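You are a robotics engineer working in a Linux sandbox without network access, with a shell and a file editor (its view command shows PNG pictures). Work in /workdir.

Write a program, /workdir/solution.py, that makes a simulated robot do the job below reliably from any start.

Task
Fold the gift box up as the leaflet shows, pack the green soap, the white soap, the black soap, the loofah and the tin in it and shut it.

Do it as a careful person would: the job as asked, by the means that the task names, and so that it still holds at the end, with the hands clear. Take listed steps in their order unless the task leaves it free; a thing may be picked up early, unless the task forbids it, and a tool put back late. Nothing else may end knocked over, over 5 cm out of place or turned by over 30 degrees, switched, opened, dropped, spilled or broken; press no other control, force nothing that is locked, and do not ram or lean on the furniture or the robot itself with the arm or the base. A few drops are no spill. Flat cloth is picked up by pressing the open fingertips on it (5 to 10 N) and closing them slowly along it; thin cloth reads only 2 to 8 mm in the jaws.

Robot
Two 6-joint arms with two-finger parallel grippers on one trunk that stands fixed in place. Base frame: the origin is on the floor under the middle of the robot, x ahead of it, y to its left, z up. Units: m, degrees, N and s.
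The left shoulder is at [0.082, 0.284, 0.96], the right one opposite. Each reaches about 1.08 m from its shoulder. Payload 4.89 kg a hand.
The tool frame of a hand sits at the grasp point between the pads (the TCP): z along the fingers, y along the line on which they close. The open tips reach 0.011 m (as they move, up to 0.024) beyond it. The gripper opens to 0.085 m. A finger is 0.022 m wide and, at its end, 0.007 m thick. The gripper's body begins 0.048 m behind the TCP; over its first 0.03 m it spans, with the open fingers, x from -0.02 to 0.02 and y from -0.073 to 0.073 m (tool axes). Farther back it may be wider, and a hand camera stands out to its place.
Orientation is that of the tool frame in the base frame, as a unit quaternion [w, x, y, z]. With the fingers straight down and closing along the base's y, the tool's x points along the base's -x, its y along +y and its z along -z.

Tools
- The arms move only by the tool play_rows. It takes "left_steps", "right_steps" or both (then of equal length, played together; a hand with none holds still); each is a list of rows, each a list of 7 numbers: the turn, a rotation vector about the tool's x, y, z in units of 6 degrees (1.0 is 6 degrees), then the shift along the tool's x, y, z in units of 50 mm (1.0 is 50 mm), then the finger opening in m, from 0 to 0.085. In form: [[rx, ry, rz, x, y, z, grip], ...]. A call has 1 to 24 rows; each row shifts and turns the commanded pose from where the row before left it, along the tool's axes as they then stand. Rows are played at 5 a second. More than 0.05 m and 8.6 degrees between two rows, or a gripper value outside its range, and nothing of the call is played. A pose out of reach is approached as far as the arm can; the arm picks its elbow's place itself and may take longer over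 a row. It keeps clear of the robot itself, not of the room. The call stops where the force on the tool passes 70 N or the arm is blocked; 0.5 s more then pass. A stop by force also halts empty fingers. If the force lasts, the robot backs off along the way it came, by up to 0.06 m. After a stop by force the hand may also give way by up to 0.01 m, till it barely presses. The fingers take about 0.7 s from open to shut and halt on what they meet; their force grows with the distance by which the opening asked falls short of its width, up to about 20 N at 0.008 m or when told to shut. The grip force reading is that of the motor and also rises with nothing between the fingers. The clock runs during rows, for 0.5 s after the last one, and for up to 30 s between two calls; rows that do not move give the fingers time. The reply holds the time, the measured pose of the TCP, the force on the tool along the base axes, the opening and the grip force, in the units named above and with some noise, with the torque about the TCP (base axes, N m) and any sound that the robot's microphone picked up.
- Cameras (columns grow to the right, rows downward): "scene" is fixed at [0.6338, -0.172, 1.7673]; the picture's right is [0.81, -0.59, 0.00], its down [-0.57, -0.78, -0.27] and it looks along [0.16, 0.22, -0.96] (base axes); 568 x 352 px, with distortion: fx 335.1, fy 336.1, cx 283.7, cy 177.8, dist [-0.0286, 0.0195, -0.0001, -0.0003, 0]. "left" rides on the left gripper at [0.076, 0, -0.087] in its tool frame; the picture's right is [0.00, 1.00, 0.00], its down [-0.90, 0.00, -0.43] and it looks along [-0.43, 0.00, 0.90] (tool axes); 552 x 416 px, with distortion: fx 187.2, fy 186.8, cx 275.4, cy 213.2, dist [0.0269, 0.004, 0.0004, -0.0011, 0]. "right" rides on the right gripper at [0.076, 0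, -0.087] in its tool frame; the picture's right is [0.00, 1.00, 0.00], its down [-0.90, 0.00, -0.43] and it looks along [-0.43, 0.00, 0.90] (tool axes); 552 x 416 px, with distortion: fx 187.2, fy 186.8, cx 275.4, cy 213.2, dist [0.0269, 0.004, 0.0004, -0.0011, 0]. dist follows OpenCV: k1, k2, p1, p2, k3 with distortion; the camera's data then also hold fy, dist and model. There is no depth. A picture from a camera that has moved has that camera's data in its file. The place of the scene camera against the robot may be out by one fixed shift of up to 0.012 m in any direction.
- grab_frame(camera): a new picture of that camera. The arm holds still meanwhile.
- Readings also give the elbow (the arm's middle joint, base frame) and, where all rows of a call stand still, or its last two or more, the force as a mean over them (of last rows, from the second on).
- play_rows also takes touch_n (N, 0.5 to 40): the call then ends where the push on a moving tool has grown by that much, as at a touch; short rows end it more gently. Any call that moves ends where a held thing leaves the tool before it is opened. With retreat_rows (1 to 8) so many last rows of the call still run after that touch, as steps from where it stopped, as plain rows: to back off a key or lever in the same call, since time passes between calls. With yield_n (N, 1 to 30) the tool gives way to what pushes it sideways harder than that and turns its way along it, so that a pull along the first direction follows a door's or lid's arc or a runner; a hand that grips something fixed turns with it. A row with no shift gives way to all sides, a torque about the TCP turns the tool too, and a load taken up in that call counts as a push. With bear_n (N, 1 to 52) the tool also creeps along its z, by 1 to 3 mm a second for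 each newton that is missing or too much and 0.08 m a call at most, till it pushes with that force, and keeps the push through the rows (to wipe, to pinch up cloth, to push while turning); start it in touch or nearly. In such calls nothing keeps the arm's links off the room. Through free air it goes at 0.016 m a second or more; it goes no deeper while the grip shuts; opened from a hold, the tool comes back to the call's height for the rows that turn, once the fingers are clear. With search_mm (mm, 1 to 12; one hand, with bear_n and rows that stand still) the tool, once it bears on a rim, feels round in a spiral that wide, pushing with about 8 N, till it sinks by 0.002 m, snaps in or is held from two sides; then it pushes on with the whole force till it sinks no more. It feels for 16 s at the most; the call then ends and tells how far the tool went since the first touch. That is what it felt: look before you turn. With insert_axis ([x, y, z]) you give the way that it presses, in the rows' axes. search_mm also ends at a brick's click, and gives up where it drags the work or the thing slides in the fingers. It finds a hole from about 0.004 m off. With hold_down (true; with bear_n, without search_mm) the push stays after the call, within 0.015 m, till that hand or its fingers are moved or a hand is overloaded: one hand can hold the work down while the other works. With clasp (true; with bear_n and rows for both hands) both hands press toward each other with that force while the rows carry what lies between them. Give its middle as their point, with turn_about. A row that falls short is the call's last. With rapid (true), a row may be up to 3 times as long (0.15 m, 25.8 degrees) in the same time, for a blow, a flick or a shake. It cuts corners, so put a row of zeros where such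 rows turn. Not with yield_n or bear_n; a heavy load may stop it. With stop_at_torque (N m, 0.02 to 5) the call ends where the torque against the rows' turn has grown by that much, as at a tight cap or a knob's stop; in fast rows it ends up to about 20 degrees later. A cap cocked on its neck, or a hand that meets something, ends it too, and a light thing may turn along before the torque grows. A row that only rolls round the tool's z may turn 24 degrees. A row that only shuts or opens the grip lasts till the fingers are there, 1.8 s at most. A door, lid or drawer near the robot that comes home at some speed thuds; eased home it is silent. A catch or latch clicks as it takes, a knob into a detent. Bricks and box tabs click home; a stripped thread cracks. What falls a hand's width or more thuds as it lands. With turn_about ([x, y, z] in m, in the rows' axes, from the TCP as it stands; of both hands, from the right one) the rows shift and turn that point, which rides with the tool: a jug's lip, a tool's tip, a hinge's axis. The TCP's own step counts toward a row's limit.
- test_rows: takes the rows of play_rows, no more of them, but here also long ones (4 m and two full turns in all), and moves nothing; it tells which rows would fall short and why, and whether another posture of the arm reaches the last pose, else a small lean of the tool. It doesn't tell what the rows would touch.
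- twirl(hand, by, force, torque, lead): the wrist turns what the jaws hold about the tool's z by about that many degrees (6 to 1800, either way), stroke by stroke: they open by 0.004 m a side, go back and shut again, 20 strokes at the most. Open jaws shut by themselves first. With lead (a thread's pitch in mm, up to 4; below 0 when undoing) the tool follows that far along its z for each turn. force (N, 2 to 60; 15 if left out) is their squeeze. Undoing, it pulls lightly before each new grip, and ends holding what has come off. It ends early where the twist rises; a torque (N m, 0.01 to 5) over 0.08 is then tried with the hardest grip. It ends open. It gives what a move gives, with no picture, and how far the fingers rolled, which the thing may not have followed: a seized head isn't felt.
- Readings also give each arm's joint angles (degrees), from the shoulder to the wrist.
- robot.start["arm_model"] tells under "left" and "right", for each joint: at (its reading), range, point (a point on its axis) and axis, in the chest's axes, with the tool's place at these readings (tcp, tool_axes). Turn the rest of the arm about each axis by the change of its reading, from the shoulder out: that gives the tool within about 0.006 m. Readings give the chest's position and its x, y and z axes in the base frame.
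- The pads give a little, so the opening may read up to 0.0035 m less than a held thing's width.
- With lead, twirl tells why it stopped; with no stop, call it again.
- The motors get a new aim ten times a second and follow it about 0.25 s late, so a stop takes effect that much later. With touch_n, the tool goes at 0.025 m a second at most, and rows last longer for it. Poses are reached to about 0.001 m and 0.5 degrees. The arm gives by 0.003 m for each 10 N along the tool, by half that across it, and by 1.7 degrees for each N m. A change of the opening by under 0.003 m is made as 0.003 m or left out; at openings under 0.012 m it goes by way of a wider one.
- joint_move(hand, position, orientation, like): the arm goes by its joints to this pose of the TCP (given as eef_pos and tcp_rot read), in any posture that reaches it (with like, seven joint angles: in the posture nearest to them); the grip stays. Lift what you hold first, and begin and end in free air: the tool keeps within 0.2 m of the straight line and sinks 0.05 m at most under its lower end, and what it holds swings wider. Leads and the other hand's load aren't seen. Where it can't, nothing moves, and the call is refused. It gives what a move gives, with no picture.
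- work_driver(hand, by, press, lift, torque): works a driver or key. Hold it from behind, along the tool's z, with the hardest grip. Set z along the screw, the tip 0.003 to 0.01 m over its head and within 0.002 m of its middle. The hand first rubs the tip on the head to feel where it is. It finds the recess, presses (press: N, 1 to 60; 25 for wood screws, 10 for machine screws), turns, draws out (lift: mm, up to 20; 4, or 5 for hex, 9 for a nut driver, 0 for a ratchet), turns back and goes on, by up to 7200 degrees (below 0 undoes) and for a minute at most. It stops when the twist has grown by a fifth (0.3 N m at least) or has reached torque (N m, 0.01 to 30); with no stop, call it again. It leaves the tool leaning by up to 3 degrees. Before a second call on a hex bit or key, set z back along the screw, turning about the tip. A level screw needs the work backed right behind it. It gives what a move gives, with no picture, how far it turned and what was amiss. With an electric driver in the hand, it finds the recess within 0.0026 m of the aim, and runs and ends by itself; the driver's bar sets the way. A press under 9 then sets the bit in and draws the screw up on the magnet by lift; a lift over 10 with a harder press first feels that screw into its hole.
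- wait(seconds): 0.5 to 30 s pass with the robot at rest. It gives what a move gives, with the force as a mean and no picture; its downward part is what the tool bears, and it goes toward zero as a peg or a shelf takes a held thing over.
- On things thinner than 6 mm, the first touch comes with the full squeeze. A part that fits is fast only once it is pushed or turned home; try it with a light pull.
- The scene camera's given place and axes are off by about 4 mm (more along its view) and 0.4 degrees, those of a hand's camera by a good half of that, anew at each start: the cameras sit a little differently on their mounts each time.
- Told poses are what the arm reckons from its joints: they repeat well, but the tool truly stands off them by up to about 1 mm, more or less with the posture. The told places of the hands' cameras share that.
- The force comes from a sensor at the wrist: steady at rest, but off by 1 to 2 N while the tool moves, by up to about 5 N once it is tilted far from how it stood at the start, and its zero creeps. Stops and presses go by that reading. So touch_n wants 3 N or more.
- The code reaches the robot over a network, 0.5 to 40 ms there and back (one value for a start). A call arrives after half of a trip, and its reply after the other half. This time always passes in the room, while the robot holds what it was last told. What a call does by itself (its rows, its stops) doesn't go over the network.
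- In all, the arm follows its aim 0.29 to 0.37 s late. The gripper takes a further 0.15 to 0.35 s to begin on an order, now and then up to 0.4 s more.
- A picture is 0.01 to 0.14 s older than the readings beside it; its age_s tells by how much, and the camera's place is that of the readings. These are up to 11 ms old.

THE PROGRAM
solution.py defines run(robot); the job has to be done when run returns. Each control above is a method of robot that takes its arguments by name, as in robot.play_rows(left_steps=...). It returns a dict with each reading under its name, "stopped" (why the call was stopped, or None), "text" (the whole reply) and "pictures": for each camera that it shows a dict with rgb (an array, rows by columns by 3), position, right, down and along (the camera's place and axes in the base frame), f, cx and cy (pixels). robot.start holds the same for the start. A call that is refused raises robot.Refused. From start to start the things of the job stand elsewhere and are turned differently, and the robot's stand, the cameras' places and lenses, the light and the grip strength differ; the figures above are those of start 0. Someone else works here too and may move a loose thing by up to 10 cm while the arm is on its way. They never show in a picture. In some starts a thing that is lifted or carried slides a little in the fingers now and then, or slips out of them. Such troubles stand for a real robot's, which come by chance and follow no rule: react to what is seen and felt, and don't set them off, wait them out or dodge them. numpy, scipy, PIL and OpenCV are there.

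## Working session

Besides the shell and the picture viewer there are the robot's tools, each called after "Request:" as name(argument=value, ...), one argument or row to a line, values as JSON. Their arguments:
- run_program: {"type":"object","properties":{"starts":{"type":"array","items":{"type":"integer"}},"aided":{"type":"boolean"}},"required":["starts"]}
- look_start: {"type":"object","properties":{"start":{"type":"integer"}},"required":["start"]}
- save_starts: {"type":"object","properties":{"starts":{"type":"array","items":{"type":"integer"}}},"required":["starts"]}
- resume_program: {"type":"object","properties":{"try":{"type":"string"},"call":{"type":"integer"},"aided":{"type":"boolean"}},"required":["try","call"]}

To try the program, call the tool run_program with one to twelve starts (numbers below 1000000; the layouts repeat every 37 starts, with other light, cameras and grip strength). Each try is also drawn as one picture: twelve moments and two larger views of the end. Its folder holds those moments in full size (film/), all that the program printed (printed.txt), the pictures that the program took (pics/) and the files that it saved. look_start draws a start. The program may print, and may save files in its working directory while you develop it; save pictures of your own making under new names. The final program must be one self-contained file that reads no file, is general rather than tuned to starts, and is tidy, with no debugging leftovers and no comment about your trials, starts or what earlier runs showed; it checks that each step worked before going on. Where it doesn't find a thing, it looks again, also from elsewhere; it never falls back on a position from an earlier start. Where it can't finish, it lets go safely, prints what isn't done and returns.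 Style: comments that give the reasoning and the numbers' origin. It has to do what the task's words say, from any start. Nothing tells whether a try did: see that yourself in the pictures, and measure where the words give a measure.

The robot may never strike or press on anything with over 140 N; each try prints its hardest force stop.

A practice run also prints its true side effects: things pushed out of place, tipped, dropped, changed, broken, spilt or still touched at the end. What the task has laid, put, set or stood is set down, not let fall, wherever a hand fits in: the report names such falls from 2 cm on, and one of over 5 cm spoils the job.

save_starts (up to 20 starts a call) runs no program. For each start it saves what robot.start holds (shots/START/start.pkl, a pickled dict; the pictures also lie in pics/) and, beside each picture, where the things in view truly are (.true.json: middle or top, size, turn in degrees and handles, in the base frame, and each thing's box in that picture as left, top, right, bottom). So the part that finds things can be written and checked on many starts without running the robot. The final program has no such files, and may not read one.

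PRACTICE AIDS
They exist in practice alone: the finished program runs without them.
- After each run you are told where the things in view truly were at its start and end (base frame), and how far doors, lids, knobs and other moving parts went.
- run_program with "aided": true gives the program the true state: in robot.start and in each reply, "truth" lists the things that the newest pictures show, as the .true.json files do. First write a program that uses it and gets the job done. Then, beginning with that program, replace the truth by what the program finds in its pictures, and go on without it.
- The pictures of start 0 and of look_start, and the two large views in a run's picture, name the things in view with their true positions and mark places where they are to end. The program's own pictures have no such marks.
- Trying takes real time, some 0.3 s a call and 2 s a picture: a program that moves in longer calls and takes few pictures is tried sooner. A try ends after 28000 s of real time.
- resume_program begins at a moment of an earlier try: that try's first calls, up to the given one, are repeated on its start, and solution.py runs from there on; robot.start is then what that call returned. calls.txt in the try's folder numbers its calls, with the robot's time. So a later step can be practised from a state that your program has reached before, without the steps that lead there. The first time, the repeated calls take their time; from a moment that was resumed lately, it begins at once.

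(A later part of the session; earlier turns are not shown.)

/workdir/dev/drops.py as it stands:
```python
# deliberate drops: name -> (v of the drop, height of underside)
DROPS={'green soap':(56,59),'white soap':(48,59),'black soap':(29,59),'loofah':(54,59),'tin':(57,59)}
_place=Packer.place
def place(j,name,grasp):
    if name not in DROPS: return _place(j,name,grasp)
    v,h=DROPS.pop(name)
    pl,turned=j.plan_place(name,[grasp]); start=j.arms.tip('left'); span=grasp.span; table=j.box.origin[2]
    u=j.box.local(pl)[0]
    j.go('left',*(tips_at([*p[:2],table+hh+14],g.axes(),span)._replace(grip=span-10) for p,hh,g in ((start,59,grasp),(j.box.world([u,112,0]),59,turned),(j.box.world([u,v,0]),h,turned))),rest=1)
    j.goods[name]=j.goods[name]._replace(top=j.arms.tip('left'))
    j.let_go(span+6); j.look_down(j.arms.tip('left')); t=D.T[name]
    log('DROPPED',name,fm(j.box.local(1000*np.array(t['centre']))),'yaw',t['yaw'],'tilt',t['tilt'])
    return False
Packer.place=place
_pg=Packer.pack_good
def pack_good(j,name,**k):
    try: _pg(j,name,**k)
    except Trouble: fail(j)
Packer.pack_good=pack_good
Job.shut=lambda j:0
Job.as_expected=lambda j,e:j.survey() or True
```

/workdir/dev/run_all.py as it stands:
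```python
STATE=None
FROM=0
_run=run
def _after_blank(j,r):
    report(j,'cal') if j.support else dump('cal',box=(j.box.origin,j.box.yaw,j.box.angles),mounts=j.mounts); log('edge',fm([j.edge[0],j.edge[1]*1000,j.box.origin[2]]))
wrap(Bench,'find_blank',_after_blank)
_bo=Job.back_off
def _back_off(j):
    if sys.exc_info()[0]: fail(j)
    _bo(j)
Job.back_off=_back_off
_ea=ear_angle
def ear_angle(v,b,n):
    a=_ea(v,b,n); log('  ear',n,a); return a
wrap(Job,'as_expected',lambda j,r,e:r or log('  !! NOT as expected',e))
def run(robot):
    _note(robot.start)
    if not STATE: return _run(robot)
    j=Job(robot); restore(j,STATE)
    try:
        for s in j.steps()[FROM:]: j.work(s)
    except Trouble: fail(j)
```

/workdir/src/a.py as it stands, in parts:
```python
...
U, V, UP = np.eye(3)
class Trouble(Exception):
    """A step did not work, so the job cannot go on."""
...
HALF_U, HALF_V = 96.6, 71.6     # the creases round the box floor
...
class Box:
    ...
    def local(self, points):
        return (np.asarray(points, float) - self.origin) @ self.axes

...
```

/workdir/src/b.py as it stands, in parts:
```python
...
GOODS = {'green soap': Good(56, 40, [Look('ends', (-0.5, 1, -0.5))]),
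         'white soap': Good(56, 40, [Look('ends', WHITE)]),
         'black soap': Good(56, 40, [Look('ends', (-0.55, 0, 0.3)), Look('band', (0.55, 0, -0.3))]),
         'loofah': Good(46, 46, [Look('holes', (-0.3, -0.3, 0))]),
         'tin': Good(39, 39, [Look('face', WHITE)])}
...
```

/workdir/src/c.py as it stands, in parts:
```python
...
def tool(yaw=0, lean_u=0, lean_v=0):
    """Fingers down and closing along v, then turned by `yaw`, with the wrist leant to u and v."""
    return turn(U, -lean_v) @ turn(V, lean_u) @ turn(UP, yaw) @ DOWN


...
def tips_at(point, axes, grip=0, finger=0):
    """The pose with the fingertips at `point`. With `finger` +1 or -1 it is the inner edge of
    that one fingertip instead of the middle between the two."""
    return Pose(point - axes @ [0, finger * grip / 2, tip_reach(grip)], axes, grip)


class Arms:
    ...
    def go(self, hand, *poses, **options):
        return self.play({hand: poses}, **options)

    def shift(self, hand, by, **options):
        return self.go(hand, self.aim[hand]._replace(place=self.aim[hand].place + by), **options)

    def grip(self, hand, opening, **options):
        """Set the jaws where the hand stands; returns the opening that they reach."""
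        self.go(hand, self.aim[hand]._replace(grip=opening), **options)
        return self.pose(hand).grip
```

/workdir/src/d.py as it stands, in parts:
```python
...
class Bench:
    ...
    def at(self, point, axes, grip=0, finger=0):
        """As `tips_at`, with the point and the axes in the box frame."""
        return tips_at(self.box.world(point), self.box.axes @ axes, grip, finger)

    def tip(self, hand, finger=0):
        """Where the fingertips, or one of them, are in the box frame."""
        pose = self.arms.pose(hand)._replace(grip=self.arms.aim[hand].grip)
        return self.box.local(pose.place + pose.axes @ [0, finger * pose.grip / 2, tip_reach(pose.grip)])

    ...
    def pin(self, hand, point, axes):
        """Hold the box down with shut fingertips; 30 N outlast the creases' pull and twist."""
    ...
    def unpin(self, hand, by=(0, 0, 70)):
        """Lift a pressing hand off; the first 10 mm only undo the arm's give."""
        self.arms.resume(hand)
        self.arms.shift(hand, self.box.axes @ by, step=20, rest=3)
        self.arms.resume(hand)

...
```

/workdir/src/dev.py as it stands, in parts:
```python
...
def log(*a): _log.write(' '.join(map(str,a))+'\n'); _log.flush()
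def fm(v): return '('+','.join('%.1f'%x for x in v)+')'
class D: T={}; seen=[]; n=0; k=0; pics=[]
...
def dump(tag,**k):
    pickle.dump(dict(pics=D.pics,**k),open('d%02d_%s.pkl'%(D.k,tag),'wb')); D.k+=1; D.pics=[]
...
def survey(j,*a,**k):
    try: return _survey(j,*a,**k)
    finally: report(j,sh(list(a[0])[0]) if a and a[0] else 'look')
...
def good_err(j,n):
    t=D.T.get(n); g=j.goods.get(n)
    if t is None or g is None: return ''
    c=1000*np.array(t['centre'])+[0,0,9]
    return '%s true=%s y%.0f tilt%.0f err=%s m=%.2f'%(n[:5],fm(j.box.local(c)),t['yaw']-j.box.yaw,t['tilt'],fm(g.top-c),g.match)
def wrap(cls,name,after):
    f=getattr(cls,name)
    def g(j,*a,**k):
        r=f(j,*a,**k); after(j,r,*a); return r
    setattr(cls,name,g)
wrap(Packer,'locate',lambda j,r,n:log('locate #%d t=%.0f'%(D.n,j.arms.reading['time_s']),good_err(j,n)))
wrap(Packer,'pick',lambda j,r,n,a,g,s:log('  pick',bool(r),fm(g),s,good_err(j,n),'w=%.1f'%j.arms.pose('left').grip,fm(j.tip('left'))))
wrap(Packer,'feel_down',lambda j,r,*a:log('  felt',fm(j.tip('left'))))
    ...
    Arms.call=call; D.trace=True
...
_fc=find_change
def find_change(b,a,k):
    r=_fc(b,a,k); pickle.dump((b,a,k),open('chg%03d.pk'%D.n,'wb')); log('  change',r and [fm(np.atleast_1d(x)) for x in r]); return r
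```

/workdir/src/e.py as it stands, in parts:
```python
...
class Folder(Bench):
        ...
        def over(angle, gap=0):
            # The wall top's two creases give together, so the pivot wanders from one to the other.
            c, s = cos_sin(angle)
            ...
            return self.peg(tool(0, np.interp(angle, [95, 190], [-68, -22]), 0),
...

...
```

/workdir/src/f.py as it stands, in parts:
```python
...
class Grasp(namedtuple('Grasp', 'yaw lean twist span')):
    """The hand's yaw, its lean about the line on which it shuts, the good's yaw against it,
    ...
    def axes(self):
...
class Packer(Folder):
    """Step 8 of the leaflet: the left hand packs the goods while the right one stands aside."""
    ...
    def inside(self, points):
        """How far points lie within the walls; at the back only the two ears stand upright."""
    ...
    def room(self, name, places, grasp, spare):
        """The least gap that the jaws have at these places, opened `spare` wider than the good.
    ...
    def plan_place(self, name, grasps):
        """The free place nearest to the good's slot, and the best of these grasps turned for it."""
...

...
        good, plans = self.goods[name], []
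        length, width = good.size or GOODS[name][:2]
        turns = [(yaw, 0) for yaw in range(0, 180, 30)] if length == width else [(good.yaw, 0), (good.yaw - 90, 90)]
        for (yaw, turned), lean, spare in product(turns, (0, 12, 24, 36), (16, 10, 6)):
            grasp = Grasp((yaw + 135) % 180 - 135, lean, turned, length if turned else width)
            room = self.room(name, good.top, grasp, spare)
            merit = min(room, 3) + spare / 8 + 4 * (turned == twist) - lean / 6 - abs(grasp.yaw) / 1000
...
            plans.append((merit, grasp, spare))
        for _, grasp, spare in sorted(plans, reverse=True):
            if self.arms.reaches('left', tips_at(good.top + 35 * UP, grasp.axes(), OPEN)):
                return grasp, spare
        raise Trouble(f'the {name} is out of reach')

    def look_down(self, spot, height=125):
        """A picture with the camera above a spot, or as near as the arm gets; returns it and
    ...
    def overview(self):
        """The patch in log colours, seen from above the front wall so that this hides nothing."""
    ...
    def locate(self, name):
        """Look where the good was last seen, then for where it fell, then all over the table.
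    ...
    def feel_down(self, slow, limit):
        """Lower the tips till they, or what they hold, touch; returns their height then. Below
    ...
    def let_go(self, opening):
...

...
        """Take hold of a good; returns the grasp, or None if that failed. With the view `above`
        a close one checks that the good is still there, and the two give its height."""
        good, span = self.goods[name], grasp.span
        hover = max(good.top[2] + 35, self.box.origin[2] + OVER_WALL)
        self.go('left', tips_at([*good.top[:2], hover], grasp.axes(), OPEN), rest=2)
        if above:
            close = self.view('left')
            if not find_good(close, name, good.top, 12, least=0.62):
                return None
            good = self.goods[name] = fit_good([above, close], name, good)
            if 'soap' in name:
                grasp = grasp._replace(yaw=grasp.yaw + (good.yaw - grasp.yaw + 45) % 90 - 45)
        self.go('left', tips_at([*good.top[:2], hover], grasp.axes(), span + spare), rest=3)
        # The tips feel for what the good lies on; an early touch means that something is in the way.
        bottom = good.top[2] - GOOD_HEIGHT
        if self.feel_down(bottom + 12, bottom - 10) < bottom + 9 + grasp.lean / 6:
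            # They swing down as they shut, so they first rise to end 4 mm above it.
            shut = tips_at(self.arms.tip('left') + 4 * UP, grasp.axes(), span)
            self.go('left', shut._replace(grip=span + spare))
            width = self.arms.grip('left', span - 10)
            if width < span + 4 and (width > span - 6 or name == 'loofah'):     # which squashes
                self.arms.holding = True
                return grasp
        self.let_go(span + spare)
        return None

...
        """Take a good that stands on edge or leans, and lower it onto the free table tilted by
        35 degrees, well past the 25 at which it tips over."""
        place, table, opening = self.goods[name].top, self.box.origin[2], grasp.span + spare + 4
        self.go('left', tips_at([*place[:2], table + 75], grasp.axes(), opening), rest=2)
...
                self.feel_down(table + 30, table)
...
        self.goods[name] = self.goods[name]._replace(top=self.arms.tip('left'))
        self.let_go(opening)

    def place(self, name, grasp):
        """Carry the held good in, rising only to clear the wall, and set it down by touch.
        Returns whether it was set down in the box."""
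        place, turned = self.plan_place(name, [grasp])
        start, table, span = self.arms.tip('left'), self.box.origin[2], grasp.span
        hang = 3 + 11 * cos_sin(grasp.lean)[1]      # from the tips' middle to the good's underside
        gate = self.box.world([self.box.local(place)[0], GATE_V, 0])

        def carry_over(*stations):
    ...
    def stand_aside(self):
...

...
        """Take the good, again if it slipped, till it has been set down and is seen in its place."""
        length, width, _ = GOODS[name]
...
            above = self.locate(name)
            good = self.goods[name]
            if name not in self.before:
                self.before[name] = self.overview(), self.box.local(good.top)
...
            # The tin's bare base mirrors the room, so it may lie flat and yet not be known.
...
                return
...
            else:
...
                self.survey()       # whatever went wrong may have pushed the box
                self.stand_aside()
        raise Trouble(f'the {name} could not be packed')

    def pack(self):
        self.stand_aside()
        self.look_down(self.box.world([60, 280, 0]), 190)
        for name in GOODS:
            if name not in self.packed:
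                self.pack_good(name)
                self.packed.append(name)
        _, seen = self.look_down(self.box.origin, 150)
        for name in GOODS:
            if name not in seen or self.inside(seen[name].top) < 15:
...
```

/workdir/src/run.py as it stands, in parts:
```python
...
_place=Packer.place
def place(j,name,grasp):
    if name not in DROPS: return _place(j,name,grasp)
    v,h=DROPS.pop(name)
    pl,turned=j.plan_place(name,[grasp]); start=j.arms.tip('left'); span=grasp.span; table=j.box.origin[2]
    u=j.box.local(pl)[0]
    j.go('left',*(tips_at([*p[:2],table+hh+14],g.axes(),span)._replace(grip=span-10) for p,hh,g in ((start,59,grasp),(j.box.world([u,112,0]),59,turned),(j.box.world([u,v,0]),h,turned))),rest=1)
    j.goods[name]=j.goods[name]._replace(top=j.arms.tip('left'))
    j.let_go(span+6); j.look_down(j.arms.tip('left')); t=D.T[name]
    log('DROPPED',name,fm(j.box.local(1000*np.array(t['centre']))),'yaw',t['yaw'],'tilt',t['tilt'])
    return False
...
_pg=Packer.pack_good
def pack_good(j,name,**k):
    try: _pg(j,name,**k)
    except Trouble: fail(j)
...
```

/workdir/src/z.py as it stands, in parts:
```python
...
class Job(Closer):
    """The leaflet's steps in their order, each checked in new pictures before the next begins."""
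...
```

```bash
cd /workdir; ./L 1 'DROP|locate|pick|Trouble|!!|fallen|laid|change|grip' | cut -c1-130 | grep -v 'grip l [234]'
```

```text
== 058_start16
locate #180 t=393 green true=(-7.1,264.5,26.9) y-86 tilt0 err=(-0.1,-0.8,-3.9) m=0.80
  pick (-84.6,0.0,0.0,40.0) green true=(-7.1,264.5,26.9) y-86 tilt0 err=(0.1,-0.9,-1.0) m=0.79 w=40.0 (-7.4,262.5,11.6)
DROPPED green soap (-50.1,-4.0,11.9) yaw 90.0 tilt 180
locate #203 t=426 green true=(-50.3,-3.8,20.9) y89 tilt180 err=(-0.6,0.1,2.1) m=0.79
  pick (-0.4,0.0,90.0,56.0) green true=(-50.3,-3.8,20.9) y89 tilt180 err=(-0.4,0.0,-1.9) m=0.81 w=55.9 (-50.9,-4.0,4.7)
locate #219 t=453 green true=(-49.3,-11.8,20.9) y90 tilt180 err=(0.1,-0.5,2.1) m=0.79
  pick (-89.2,0.0,0.0,40.0) green true=(-49.3,-11.8,20.9) y90 tilt180 err=(0.3,-0.6,-0.8) m=0.79 w=40.0 (-49.3,-11.5,6.8)
locate #235 t=477 green true=(-48.5,-26.8,20.9) y90 tilt180 err=(-0.3,0.1,2.1) m=0.79
locate #238 t=481 white true=(80.5,265.9,26.9) y-97 tilt0 err=(-0.3,-0.9,-3.9) m=0.89
  pick (-95.6,0.0,0.0,40.0) white true=(80.5,265.9,26.9) y-97 tilt0 err=(-0.2,-1.0,-0.8) m=0.81 w=40.0 (80.1,264.1,11.7)
DROPPED white soap (48.2,43.2,30.9) yaw -90.0 tilt 55
  change ['(53.0,44.2)', '(180.0)', '(48.0,43.5)']
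  fallen ('(53.0,44.2,21.0)', 180, (56, 40)) true (48.2,43.4,30.9) -90.0 55
locate #266 t=517 white true=(48.2,43.4,39.9) y-91 tilt55 err=(4.7,0.9,-18.9) m=0.00
  grip l 0 -> 40.0 F=28
  laid #277 white soap
locate #284 t=546 white true=(-10.9,144.6,17.9) y1 tilt0 err=(-0.3,-1.2,5.1) m=0.83
  pick (1.1,0.0,0.0,40.0) white true=(-10.9,143.6,17.9) y1 tilt0 err=(0.0,-0.2,-0.3) m=0.83 w=40.0 (-10.6,143.3,2.6)
locate #300 t=575 white true=(48.2,-25.7,20.9) y-90 tilt0 err=(-0.2,0.1,2.1) m=0.88
locate #303 t=579 black true=(164.8,266.6,26.9) y-84 tilt0 err=(0.4,0.1,-3.9) m=0.83
  pick (6.3,0.0,90.0,56.0) black true=(164.8,266.6,26.9) y-84 tilt0 err=(0.4,0.2,-2.2) m=0.84 w=55.9 (165.0,266.4,10.8)
DROPPED black soap (-33.5,29.7,11.9) yaw -179.0 tilt 0
locate #326 t=614 black true=(-33.4,29.6,20.9) y-179 tilt0 err=(-0.3,-0.5,2.1) m=0.75
  pick (-88.8,0.0,90.0,56.0) black true=(-34.4,29.6,20.9) y-179 tilt0 err=(0.7,-0.5,-2.2) m=0.76 w=55.9 (-34.1,29.2,5.2)
locate #342 t=636 black true=(-32.4,28.6,20.9) y180 tilt0 err=(-0.3,-0.2,2.1) m=0.75
locate #345 t=640 loofa true=(125.6,349.7,26.9) y-89 tilt0 err=(0.5,-1.1,-3.9) m=0.90
  pick (0.0,0.0,0.0,46.0) loofa true=(125.6,349.7,26.9) y-89 tilt0 err=(0.6,-0.9,1.8) m=0.86 w=37.2 (125.6,349.1,12.0)
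DROPPED loofah (62.6,17.0,22.9) yaw -93.0 tilt 146
locate #368 t=677 loofa true=(62.6,17.1,31.9) y-93 tilt146 err=(0.2,4.2,-8.9) m=0.74
  pick None loofa true=(62.6,17.1,31.9) y-93 tilt146 err=(0.2,4.2,-8.9) m=0.74 w=84.8 (62.8,21.5,59.3)
locate #378 t=691 loofa true=(62.8,17.1,31.9) y-93 tilt146 err=(0.3,3.8,-8.9) m=0.75
  pick None loofa true=(62.8,18.1,30.9) y-94 tilt147 err=(0.3,2.8,-7.9) m=0.75 w=52.0 (62.3,21.1,75.2)
locate #391 t=711 loofa true=(62.6,18.4,30.9) y-94 tilt147 err=(0.1,3.7,-7.9) m=0.76
  pick None loofa true=(62.6,18.4,30.9) y-94 tilt147 err=(0.1,3.7,-7.9) m=0.76 w=52.0 (62.5,22.0,74.6)
locate #404 t=731 loofa true=(62.5,18.1,30.9) y-94 tilt147 err=(-0.2,4.2,-7.9) m=0.75
  pick None loofa true=(61.5,18.1,30.9) y-96 tilt147 err=(0.8,4.2,-7.9) m=0.75 w=61.9 (62.2,21.5,75.3)
locate #417 t=751 loofa true=(61.6,18.1,30.9) y-96 tilt147 err=(0.1,4.0,-7.9) m=0.76
  pick (30.0,36.0,0.0,46.0) loofa true=(57.6,20.1,30.9) y-103 tilt149 err=(4.1,2.0,-7.9) m=0.76 w=37.6 (61.4,22.0,15.3)
locate #432 t=779 loofa true=(-5.7,-34.6,20.9) y-136 tilt180 err=(-0.3,-0.0,2.1) m=0.89
  pick (0.0,0.0,0.0,46.0) loofa true=(-5.7,-34.6,20.9) y-136 tilt180 err=(-0.1,-0.0,0.7) m=0.87 w=37.6 (-6.0,-34.2,5.9)
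<run_path>.Trouble: the loofah could not be packed ['pack_good', 'pack_good']
locate #448 t=807 tin true=(25.4,347.3,26.9) y-89 tilt0 err=(0.3,-0.8,-3.9) m=0.85
  pick (0.0,0.0,0.0,39.0) tin true=(25.4,347.3,26.9) y-88 tilt0 err=(0.2,-0.5,-2.3) m=0.78 w=38.9 (27.5,347.1,11.4)
DROPPED tin (4.8,47.4,35.9) yaw -125.0 tilt 63
locate #471 t=844 tin true=(4.6,47.4,44.9) y-125 tilt63 err=(-0.0,-0.6,-21.9) m=0.76
  pick None tin true=(4.6,47.4,44.9) y-125 tilt63 err=(-0.0,-0.6,-21.9) m=0.76 w=85.0 (6.1,46.8,60.7)
locate #481 t=856 tin true=(4.6,47.5,44.9) y-125 tilt63 err=(0.1,-0.4,-21.9) m=0.76
  pick None tin true=(4.6,47.5,43.9) y-124 tilt63 err=(0.1,-0.4,-20.9) m=0.76 w=55.2 (5.5,47.4,74.5)
locate #494 t=875 tin true=(4.7,47.5,43.9) y-124 tilt63 err=(0.9,-0.7,-20.9) m=0.75
  pick None tin true=(4.7,47.5,43.9) y-124 tilt63 err=(0.9,-0.7,-20.9) m=0.75 w=55.2 (5.5,46.8,74.1)
locate #507 t=894 tin true=(4.8,47.2,43.9) y-124 tilt63 err=(0.6,-0.4,-20.9) m=0.78
  pick None tin true=(4.8,47.2,43.9) y-123 tilt63 err=(0.6,-0.4,-20.9) m=0.78 w=55.2 (5.0,46.0,74.8)
locate #520 t=913 tin true=(4.6,47.3,43.9) y-123 tilt63 err=(1.1,-0.4,-20.9) m=0.76
  pick None tin true=(4.6,47.3,43.9) y-123 tilt64 err=(1.1,-0.4,-20.9) m=0.76 w=55.2 (5.3,47.0,75.3)
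locate #533 t=932 tin true=(4.7,47.4,43.9) y-123 tilt64 err=(1.0,-1.0,-20.9) m=0.76
  pick None tin true=(4.7,47.4,43.9) y-123 tilt64 err=(1.0,-1.0,-20.9) m=0.76 w=55.2 (5.2,45.2,74.9)
<run_path>.Trouble: the tin could not be packed ['pack_good', 'pack_good']
locate #549 t=954 tin true=(4.8,47.2,43.9) y-123 tilt64 err=(1.5,-1.0,-20.9) m=0.75
  pick None tin true=(4.8,47.2,43.9) y-123 tilt64 err=(1.5,-1.0,-20.9) m=0.75 w=85.0 (5.3,45.8,59.2)
locate #559 t=967 tin true=(4.7,47.2,43.9) y-123 tilt64 err=(1.1,-0.4,-20.9) m=0.76
  pick None tin true=(4.7,47.2,43.9) y-123 tilt64 err=(1.1,-0.4,-20.9) m=0.76 w=55.2 (5.1,46.1,74.6)
locate #572 t=985 tin true=(4.5,47.5,43.9) y-123 tilt64 err=(1.0,-0.5,-20.9) m=0.75
  pick None tin true=(5.5,47.5,43.9) y-123 tilt64 err=(-0.0,-0.5,-20.9) m=0.75 w=55.2 (5.3,47.1,75.0)
locate #585 t=1004 tin true=(5.6,47.2,43.9) y-123 tilt64 err=(0.3,-0.8,-20.9) m=0.76
  pick None tin true=(7.5,46.2,40.9) y-103 tilt59 err=(-1.7,0.2,-17.9) m=0.76 w=55.2 (5.3,46.7,75.3)
locate #598 t=1024 tin true=(7.9,46.3,40.9) y-103 tilt59 err=(1.2,-1.2,-17.9) m=0.78
  pick None tin true=(7.9,46.3,39.9) y-102 tilt58 err=(1.2,-1.2,-16.9) m=0.78 w=55.2 (8.8,45.0,74.9)
locate #611 t=1045 tin true=(7.7,46.3,39.9) y-102 tilt58 err=(0.8,-1.1,-16.9) m=0.77
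  pick None tin true=(8.7,46.3,39.9) y-101 tilt57 err=(-0.2,-1.1,-16.9) m=0.77 w=55.2 (8.4,45.4,75.1)
locate #624 t=1065 tin true=(8.6,46.4,39.9) y-101 tilt57 err=(-0.1,-1.4,-16.9) m=0.77
  pick None tin true=(8.6,46.4,39.9) y-101 tilt56 err=(-0.1,-1.4,-16.9) m=0.77 w=55.2 (8.4,44.8,75.1)
<run_path>.Trouble: the tin could not be packed ['pack_good', 'pack_good']
```

```bash
cd /workdir && python3 - <<'E'
s=open('src/f.py').read()
s=s.replace('''    def plan_grasp(self, name, twist):
        """The grasp and spare opening that leave the fingers room, if possible with the twist
        wanted. A good beyond the upright hand's reach is taken with a leaning one."""''','''    def plan_grasp(self, name, twist, misses):
        """The grasp and spare opening that leave the fingers room, if possible with the twist wanted
        and unlike those that missed. A good beyond the upright hand's reach is taken with a leaning one."""''')
s=s.replace('''            plans.append((merit, grasp, spare))
''','''            merit -= 5 * sum(abs((grasp.yaw - miss.yaw + 90) % 180 - 90) < 20 for miss in misses)
            plans.append((merit, grasp, spare))
''')
s=s.replace('''    def pick(self, name, above, twist):
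''','''    def pick(self, name, above, grasp, spare):
''').replace('''        grasp, spare = self.plan_grasp(name, twist)
        good, span''','''        good, span''')
a=s.index("    def lay_flat("); b=s.index("    def place(")
s=s[:a]+'''    def lay_flat(self, name, grasp, spare):
        """Take a good that stands on edge or leans, and lower it onto the free table tilted by
        35 degrees, well past the 25 at which it tips over."""
        place, table, opening = self.goods[name].top, self.box.origin[2], grasp.span + spare + 4
        self.go('left', tips_at([*place[:2], table + 75], grasp.axes(), opening), rest=2)
        # Tips that stop on a packed good are still low enough; those on a wall are not.
        if self.feel_down(table + 25, table + 14) < table + 38:
            self.arms.shift('left', 4 * UP)
            width = self.arms.grip('left', 0)
            self.arms.holding = width > 13      # thicker than any wall
            if self.arms.holding and self.arms.shift('left', 60 * UP, step=20) and self.go('left', *(
                    self.at([-10, 145, 80], tool(grasp.twist - 90, lean), width)._replace(grip=0)
                    for lean in (0, -35)), step=30, rest=2):
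                self.feel_down(table + 30, table)
            opening = max(opening, width + 8)
        self.goods[name] = self.goods[name]._replace(top=self.arms.tip('left'))
        self.let_go(opening)

'''+s[b:]
a=s.index("    def pack_good"); b=s.index("    def pack(self)")
s=s[:a]+'''    def pack_good(self, name, landings=0):
        """Take the good, again if it slipped, till it has been set down and is seen in its place."""
        length, width, _ = GOODS[name]
        misses, last = [], None
        for _ in range(12):
            above = self.locate(name)
            good = self.goods[name]
            if name not in self.before:
                self.before[name] = self.overview(), self.box.local(good.top)
            place, wanted = self.plan_place(name, [Grasp(0, 0, 0, width), Grasp(0, 0, 90, length)])
            # The tin's bare base mirrors the room, so it may lie flat and yet not be known.
            flat = above or name == 'tin' and good.size == (length, width)
            if landings and flat and (np.linalg.norm((good.top - place)[:2]) < 8
                                      or landings > 2 and self.inside(good.top) > width / 2):
                return
            if not last or np.linalg.norm((good.top - last.top)[:2]) > 4:
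                misses, last = [], good
            grasp, spare = self.plan_grasp(name, wanted.twist if flat else 0, misses)
            # A good that has not moved since a miss is taken without the close view, then laid flat.
            if flat and len(misses) < 2:
                held = self.pick(name, not misses and above, grasp, spare)
                landings = landings + 1 if held and self.place(name, held) else 0
            else:
                self.lay_flat(name, grasp, spare)
                landings = 0
            if not landings:
                misses.append(grasp)
                self.survey()       # whatever went wrong may have pushed the box
                self.stand_aside()
        raise Trouble(f'the {name} could not be packed')

'''+s[b:]
s=s.replace("self.pack_good(name, landed=True)","self.pack_good(name, landings=1)")
open('src/f.py','w').write(s)
s=open('src/dev.py').read()
s=s.replace("lambda j,r,n,*a:log('  pick',r and fm(r)","lambda j,r,n,a,g,s:log('  pick',bool(r),fm(g),s")
s+='''wrap(Packer,'find_fallen',lambda j,r,n:log('  fallen',r and (fm(j.box.local(r.top)),round(r.yaw-j.box.yaw),r.size),good_err(j,n)))
wrap(Packer,'lay_flat',lambda j,r,n,g,s:log('  laid #%d'%D.n,n,fm(g),s))
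_fc=find_change
def find_change(b,a,k):
    r=_fc(b,a,k); pickle.dump((b,a,k),open('chg%03d.pk'%D.n,'wb')); log('  change',r and [fm(np.atleast_1d(x)) for x in r]); return r
'''
open('src/dev.py','w').write(s)
s=open('dev/drops.py').read()
s=s[:s.index("wrap(Packer,'find_fallen'")]
open('dev/drops.py','w').write(s)
E
cat dev/run_all.py dev/drops.py > src/run.py; ./B 055_start16 173 10
```

```text
(no output)
```

Request:
resume_program(
  try="055_start16",
  call=173,
  aided=true,
)

```text
start 16: the program ran to its end; ended at 884 s after 335 calls; force stops 0; side effects: guest soap white was dropped, not set down; white soap was let fall 6 cm into its place; black soap was let fall 5 cm into its place; picture: runs/059_start16/film.png
truly, at the start (base frame, m): gift box middle [0.805, 0.001, 0.741], turned -176.0 degrees; green soap middle [0.731, 0.274, 0.758], turned -85.0 degrees; gift box inside top [0.806, -0.001, 0.743], turned -176.0 degrees; white soap middle [0.819, 0.276, 0.758], turned -96.0 degrees; black soap middle [0.907, 0.277, 0.758], turned -84.0 degrees; loofah middle [0.867, 0.36, 0.758], turned -89.0 degrees; tin middle [0.767, 0.357, 0.758], turned -89.0 degrees; goods board middle [0.818, 0.314, 0.744], turned -89.0 degrees; gift box right back ear middle [0.693, -0.1, 0.741], turned to 0.0 degrees (shut 90.0, open 0.0); gift box right side middle [0.686, -0.007, 0.741], turned to 0.0 degrees (shut 90.0, open 0.0); gift box right lid wing middle [0.709, -0.192, 0.741], turned to 0.0 degrees (shut 90.0, open 0.0); gift box right front ear middle [0.68, 0.09, 0.741], turned to -0.0 degrees (shut 90.0, open 0.0); gift box inner wall middle [0.796, 0.146, 0.741], turned to 0.0 degrees (shut 90.0, open 0.0); gift box back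 wall middle [0.812, -0.093, 0.741], turned to -0.0 degrees (shut 90.0, open 0.0); gift box wall top middle [0.797, 0.121, 0.741], turned to -0.0 degrees (shut 90.0, open 0.0); gift box lid middle [0.818, -0.182, 0.741], turned to 0.0 degrees (shut 90.0, open 0.0)
truly, at the end (base frame, m): gift box middle [0.74, 0.01, 0.741], turned -179.0 degrees; green soap middle [0.69, -0.017, 0.752], turned 91.0 degrees; gift box inside top [0.74, 0.008, 0.743], turned -179.0 degrees; white soap middle [0.808, 0.042, 0.752], turned -92.0 degrees; black soap middle [0.707, 0.038, 0.752], turned 180.0 degrees; loofah middle [0.739, -0.025, 0.752], turned -158.0 degrees; tin middle [0.765, 0.029, 0.752], turned 55.0 degrees; gift box lid flap middle [0.742, -0.197, 0.87], turned to 65.6 degrees (shut 90.0, open 0.0); gift box wall top middle [0.739, 0.078, 0.787], turned to 90.4 degrees (shut 90.0, open 0.0); gift box front wall middle [0.739, 0.082, 0.764], turned to 89.4 degrees (shut 90.0, open 0.0); gift box inner wall middle [0.739, 0.075, 0.764], turned to 88.7 degrees (shut 90.0, open 0.0); gift box lid middle [0.741, -0.149, 0.811], turned to -0.6 degrees (shut 90.0, open 0.0); gift box right front ear middle [0.671, 0.078, 0.764], turned to 89.6 degrees (shut 90.0, open 0.0); gift box left lid wing middle [0.834, -0.14, 0.826], turned to 87.5 degrees (shut 90.0, open 0.0); gift box right lid wing middle [0.648, -0.142, 0.826], turned to 87.4 degrees (shut 90.0, open 0.0); gift box left side middle [0.836, 0.011, 0.764], turned to 90.9 degrees (shut 90.0, open 0.0)
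truly, parts that move: gift box right back ear turns from 90 (shut) to 0 (open) degrees: 0 at the start, 0 to 88.8 on the way, 88.7 at the end; gift box right side turns from 90 (shut) to 0 (open) degrees: 0 at the start, 0 to 90.5 on the way, 90.5 at the end; gift box right lid wing turns from 90 (shut) to 0 (open) degrees: 0 at the start, 0 to 87.4 on the way, 87.4 at the end; gift box right front ear turns from 90 (shut) to 0 (open) degrees: -0 at the start, -0 to 89.6 on the way, 89.6 at the end; gift box inner wall turns from 90 (shut) to 0 (open) degrees: 0 at the start, 0 to 88.7 on the way, 88.7 at the end; gift box back wall turns from 90 (shut) to 0 (open) degrees: -0 at the start, -0 to 39.1 on the way, 39 at the end; gift box wall top turns from 90 (shut) to 0 (open) degrees: -0 at the start, -0 to 90.4 on the way, 90.4 at the end; gift box lid turns from 90 (shut) to 0 (open) degrees: 0 at the start, -0.6 to 0 on the way, -0.6 at the end
```

```bash
cd /workdir; ./L 1 'DROP|locate|pick|Trouble|!!|fallen|laid|change|grip' | cut -c1-110 | grep -v 'grip l [234]' | sed -n '/DROPPED white/,$p'
```

```text
DROPPED white soap (68.0,31.0,11.9) yaw -92.0 tilt 0
locate #245 t=487 white true=(68.0,31.1,20.9) y-93 tilt0 err=(-0.3,-0.3,2.1) m=0.83
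  pick False (-92.0,0.0,0.0,40.0) 6 white true=(68.0,31.1,20.9) y-93 tilt0 err=(-0.3,-0.3,2.1) m=0.83 w=84.8 (
locate #255 t=500 white true=(67.7,30.9,20.9) y-93 tilt0 err=(-0.2,-0.1,2.1) m=0.82
  pick False (-91.9,0.0,0.0,40.0) 6 white true=(67.7,30.9,20.9) y-93 tilt0 err=(-0.2,-0.1,2.1) m=0.82 w=46.0 (
locate #268 t=517 white true=(67.5,31.0,20.9) y-93 tilt0 err=(-0.3,-0.1,2.1) m=0.82
  laid #273 white soap (-2.0,0.0,90.0,56.0) 6
locate #280 t=534 white true=(67.7,30.9,20.9) y-93 tilt0 err=(-0.3,-0.2,2.1) m=0.82
  laid #285 white soap (-91.8,0.0,0.0,40.0) 6
locate #292 t=550 white true=(67.9,31.0,20.9) y-93 tilt0 err=(-0.4,-0.2,2.1) m=0.82
  laid #297 white soap (-1.9,0.0,90.0,56.0) 6
locate #304 t=567 white true=(68.1,31.0,20.9) y-93 tilt0 err=(-0.2,-0.1,2.1) m=0.82
  laid #309 white soap (-91.8,0.0,0.0,40.0) 6
locate #316 t=584 white true=(67.8,31.7,20.9) y-93 tilt0 err=(-0.2,-1.0,2.1) m=0.82
  laid #321 white soap (-2.0,0.0,90.0,56.0) 6
locate #328 t=601 white true=(67.8,31.9,20.9) y-93 tilt0 err=(-0.1,-0.9,2.1) m=0.82
  laid #333 white soap (-91.8,0.0,0.0,40.0) 6
locate #340 t=618 white true=(68.0,31.7,20.9) y-93 tilt0 err=(-0.6,-0.8,2.1) m=0.83
  laid #345 white soap (-1.7,0.0,90.0,56.0) 6
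locate #352 t=635 white true=(68.1,31.6,20.9) y-93 tilt0 err=(-0.6,-0.8,2.1) m=0.82
  laid #357 white soap (-91.6,0.0,0.0,40.0) 6
locate #364 t=651 white true=(68.5,31.6,20.9) y-93 tilt0 err=(-0.8,-0.9,2.1) m=0.83
  laid #369 white soap (-1.8,0.0,90.0,56.0) 6
<run_path>.Trouble: the white soap could not be packed ['pack_good', 'pack_good']
locate #376 t=669 black true=(170.6,265.4,26.9) y-85 tilt0 err=(0.2,0.0,-3.9) m=0.83
  pick True (6.3,0.0,90.0,56.0) 16 black true=(170.6,266.4,26.9) y-85 tilt0 err=(0.3,-0.8,-2.0) m=0.84 w=55.9 
DROPPED black soap (-33.7,28.2,11.9) yaw -179.0 tilt 0
locate #399 t=706 black true=(-33.5,28.2,20.9) y-180 tilt0 err=(0.2,-0.5,2.1) m=0.75
  pick True (-88.5,0.0,90.0,56.0) 16 black true=(-33.5,28.2,20.9) y-180 tilt0 err=(0.0,-0.6,0.9) m=0.75 w=56.4
locate #415 t=730 black true=(-31.5,30.2,20.9) y179 tilt0 err=(-0.3,-0.5,2.1) m=0.75
locate #418 t=736 loofa true=(131.9,348.9,26.9) y-90 tilt0 err=(0.3,-1.1,-3.9) m=0.90
  pick True (0.0,0.0,0.0,46.0) 16 loofa true=(131.9,347.9,26.9) y-89 tilt0 err=(0.5,0.2,1.7) m=0.86 w=37.2 (13
DROPPED loofah (24.0,-4.6,11.9) yaw -158.0 tilt 180
locate #441 t=774 loofa true=(23.9,-4.9,20.9) y-159 tilt180 err=(-0.0,-0.1,2.1) m=0.89
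  pick True (0.0,0.0,0.0,46.0) 16 loofa true=(23.9,-4.9,21.9) y-159 tilt180 err=(0.2,-0.1,0.9) m=0.86 w=37.6 (
locate #457 t=801 loofa true=(1.6,-30.6,20.9) y-159 tilt180 err=(0.3,-0.4,2.1) m=0.89
locate #460 t=807 tin true=(31.8,347.0,26.9) y-90 tilt0 err=(0.5,-0.6,-3.9) m=0.86
  pick True (0.0,0.0,0.0,39.0) 16 tin true=(31.8,348.0,26.9) y-90 tilt0 err=(0.4,-1.2,-2.8) m=0.76 w=38.9 (30.
DROPPED tin (25.3,20.1,11.9) yaw 84.0 tilt 180
locate #483 t=844 tin true=(25.3,20.2,20.9) y83 tilt180 err=(0.5,-0.5,2.1) m=0.93
  pick True (30.0,12.0,0.0,39.0) 6 tin true=(25.3,20.2,20.9) y83 tilt180 err=(0.3,-0.1,-2.3) m=0.84 w=39.1 (25
locate #499 t=873 tin true=(25.3,19.2,20.9) y54 tilt180 err=(-0.1,-0.3,2.1) m=0.93
```

```bash
cd /workdir && python3 - <<'E'
s=open('src/f.py').read()
s=s.replace('''    def place(self, name, grasp):''','''    def slide_free(self, name, place):
        """Draw a good that the jaws can't get round toward its place, under the shut fingertips.
        These grip it better than it grips the card; the right hand keeps the box from following."""
        top = self.goods[name].top
        way = np.append((place - top)[:2], 0)
        way *= min(1, 30 / np.linalg.norm(way))
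        self.pin('right', [0, -HALF_V - 22, 20], tool(0, -10, -30))
        self.go('left', tips_at(top + 55 * UP, self.box.axes @ tool(0, -5, 10)), rest=2)
        self.feel_down(top[2] + 25, top[2] - 10)
        self.arms.shift('left', way, step=5, rest=2)
        self.goods[name] = self.goods[name]._replace(top=self.arms.tip('left'))
        self.let_go(0)
        self.unpin('right')

    def place(self, name, grasp):''')
s=s.replace('''            # A good that has not moved since a miss is taken without the close view, then laid flat.
            if flat and len(misses) < 2:
''','''            hemmed = not misses and above and self.room(name, good.top, grasp, spare) < -2
            # Each miss that leaves the good unmoved is followed by another way of getting at it.
            if hemmed or len(misses) % 3 == 2:
                self.slide_free(name, place)
                landings = 0
            elif flat and len(misses) < 2:
''')
open('src/f.py','w').write(s)
s=open('src/f.py').read()
s=s.replace("""These grip it better than it grips the card; the right hand keeps the box from following.""","""These grip it better than it grips the card.""")
s=s.replace("        self.pin('right', [0, -HALF_V - 22, 20], tool(0, -10, -30))\n","").replace("        self.let_go(0)\n        self.unpin('right')\n","        self.let_go(0)\n")
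open('src/f.py','w').write(s)
open('src/dev.py','a').write("wrap(Packer,'slide_free',lambda j,r,n,p:log('  slid #%d'%D.n,n,fm(j.box.local(p))))\n")
E
grep -n "^(2[34]" runs/059_start16/state.txt | cut -c1-60
cat dev/run_all.py > src/run.py; cat >> src/run.py <<'E'
def _pack(j):
    j.stand_aside(); j.look_down(j.box.origin); j.pack_good('white soap')
Packer.pack=_pack
Job.shut=lambda j:0
Job.as_expected=lambda j,e:j.survey() or True
E
```

```text
2:(241, 'look', [741.3733721189268, 9.135604326478106, 740.0
```

```bash
cd /workdir && grep -n "DROPPED white" -B3 -A3 runs/059_start16/log.txt | cut -c1-100; sed -n '234,246p' runs/059_start16/calls.txt | tr '\n' ';'; ./B 059 241 10
```

```text
14-  felt (79.3,265.1,8.5)
15-  grip l 30 -> 40.0 F=25
16-  pick True (-95.7,0.0,0.0,40.0) 16 white true=(79.3,265.9,26.9) y-96 tilt0 err=(0.9,-1.3,-1.5) m
17:DROPPED white soap (68.0,31.0,11.9) yaw -92.0 tilt 0
18-look #241 t=482 box=(741.4,9.1) 0.6 err=(0.1,-1.1) 0.3 sh=0.95 FS=93/91 NS=93 FW=89/89 BW=38 LID=
19-locate #245 t=487 white true=(68.0,31.1,20.9) y-93 tilt0 err=(-0.3,-0.3,2.1) m=0.83
20-  pick False (-92.0,0.0,0.0,40.0) 6 white true=(68.0,31.1,20.9) y-93 tilt0 err=(-0.3,-0.3,2.1) m=
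234 474.4 s play_rows;235 475.2 s play_rows;236 475.2 s test_rows;237 476.8 s play_rows;238 476.9 s grab_frame;239 481.9 s play_rows;240 481.9 s grab_frame;241 481.9 s grab_frame;242 483.7 s play_rows;243 483.7 s test_rows;244 487.1 s play_rows;245 487.1 s grab_frame;246 489.3 s test_rows;
```

Request:
resume_program(
  try="059_start16",
  call=241,
  aided=true,
)

```text
start 16: the program ran to its end; ended at 1265 s after 510 calls; force stops 0; side effects: none; picture: runs/060_start16/film.png
truly, at the start (base frame, m): gift box middle [0.805, 0.001, 0.741], turned -176.0 degrees; green soap middle [0.731, 0.274, 0.758], turned -85.0 degrees; gift box inside top [0.806, -0.001, 0.743], turned -176.0 degrees; white soap middle [0.819, 0.276, 0.758], turned -96.0 degrees; black soap middle [0.907, 0.277, 0.758], turned -84.0 degrees; loofah middle [0.867, 0.36, 0.758], turned -89.0 degrees; tin middle [0.767, 0.357, 0.758], turned -89.0 degrees; goods board middle [0.818, 0.314, 0.744], turned -89.0 degrees; gift box right back ear middle [0.693, -0.1, 0.741], turned to 0.0 degrees (shut 90.0, open 0.0); gift box right side middle [0.686, -0.007, 0.741], turned to 0.0 degrees (shut 90.0, open 0.0); gift box right lid wing middle [0.709, -0.192, 0.741], turned to 0.0 degrees (shut 90.0, open 0.0); gift box right front ear middle [0.68, 0.09, 0.741], turned to -0.0 degrees (shut 90.0, open 0.0); gift box inner wall middle [0.796, 0.146, 0.741], turned to 0.0 degrees (shut 90.0, open 0.0); gift box back wall middle [0.812, -0.093, 0.741], turned to -0.0 degrees (shut 90.0, open 0.0); gift box wall top middle [0.797, 0.121, 0.741], turned to -0.0 degrees (shut 90.0, open 0.0); gift box lid middle [0.818, -0.182, 0.741], turned to 0.0 degrees (shut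 90.0, open 0.0)
truly, at the end (base frame, m): gift box middle [0.744, 0.008, 0.741], turned 180.0 degrees; green soap middle [0.695, -0.018, 0.752], turned 90.0 degrees; gift box inside top [0.744, 0.006, 0.743], turned 180.0 degrees; white soap middle [0.792, -0.019, 0.752], turned -90.0 degrees; black soap middle [0.907, 0.277, 0.758], turned -84.0 degrees; loofah middle [0.867, 0.36, 0.758], turned -89.0 degrees; tin middle [0.767, 0.357, 0.758], turned -89.0 degrees; gift box lid flap middle [0.743, -0.199, 0.87], turned to 65.6 degrees (shut 90.0, open 0.0); gift box wall top middle [0.745, 0.076, 0.786], turned to 90.6 degrees (shut 90.0, open 0.0); gift box front wall middle [0.745, 0.08, 0.764], turned to 89.4 degrees (shut 90.0, open 0.0); gift box inner wall middle [0.745, 0.072, 0.764], turned to 88.5 degrees (shut 90.0, open 0.0); gift box lid middle [0.743, -0.151, 0.811], turned to -0.6 degrees (shut 90.0, open 0.0); gift box right front ear middle [0.677, 0.077, 0.764], turned to 89.6 degrees (shut 90.0, open 0.0); gift box left lid wing middle [0.836, -0.144, 0.826], turned to 87.5 degrees (shut 90.0, open 0.0); gift box right lid wing middle [0.65, -0.142, 0.826], turned to 87.4 degrees (shut 90.0, open 0.0); gift box left side middle [0.841, 0.007, 0.764], turned to 90.7 degrees (shut 90.0, open 0.0)
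truly, parts that move: gift box right back ear turns from 90 (shut) to 0 (open) degrees: 0 at the start, -58.9 to 151.8 on the way, 88.7 at the end; gift box right side turns from 90 (shut) to 0 (open) degrees: 0 at the start, 0 to 154.6 on the way, 90.5 at the end; gift box right lid wing turns from 90 (shut) to 0 (open) degrees: 0 at the start, -0.2 to 148.6 on the way, 87.4 at the end; gift box right front ear turns from 90 (shut) to 0 (open) degrees: -0 at the start, -59 to 153.6 on the way, 89.6 at the end; gift box inner wall turns from 90 (shut) to 0 (open) degrees: 0 at the start, 0 to 109.8 on the way, 88.5 at the end; gift box back wall turns from 90 (shut) to 0 (open) degrees: -0 at the start, -0 to 90.7 on the way, 38.9 at the end; gift box wall top turns from 90 (shut) to 0 (open) degrees: -0 at the start, -0 to 98.6 on the way, 90.6 at the end; gift box lid turns from 90 (shut) to 0 (open) degrees: 0 at the start, -0.6 to 4.9 on the way, -0.6 at the end
Trying to pack the goods: the white soap could not be packed.
Trying to pack the goods: the white soap could not be packed.
Trying to pack the goods: the white soap could not be packed.
```

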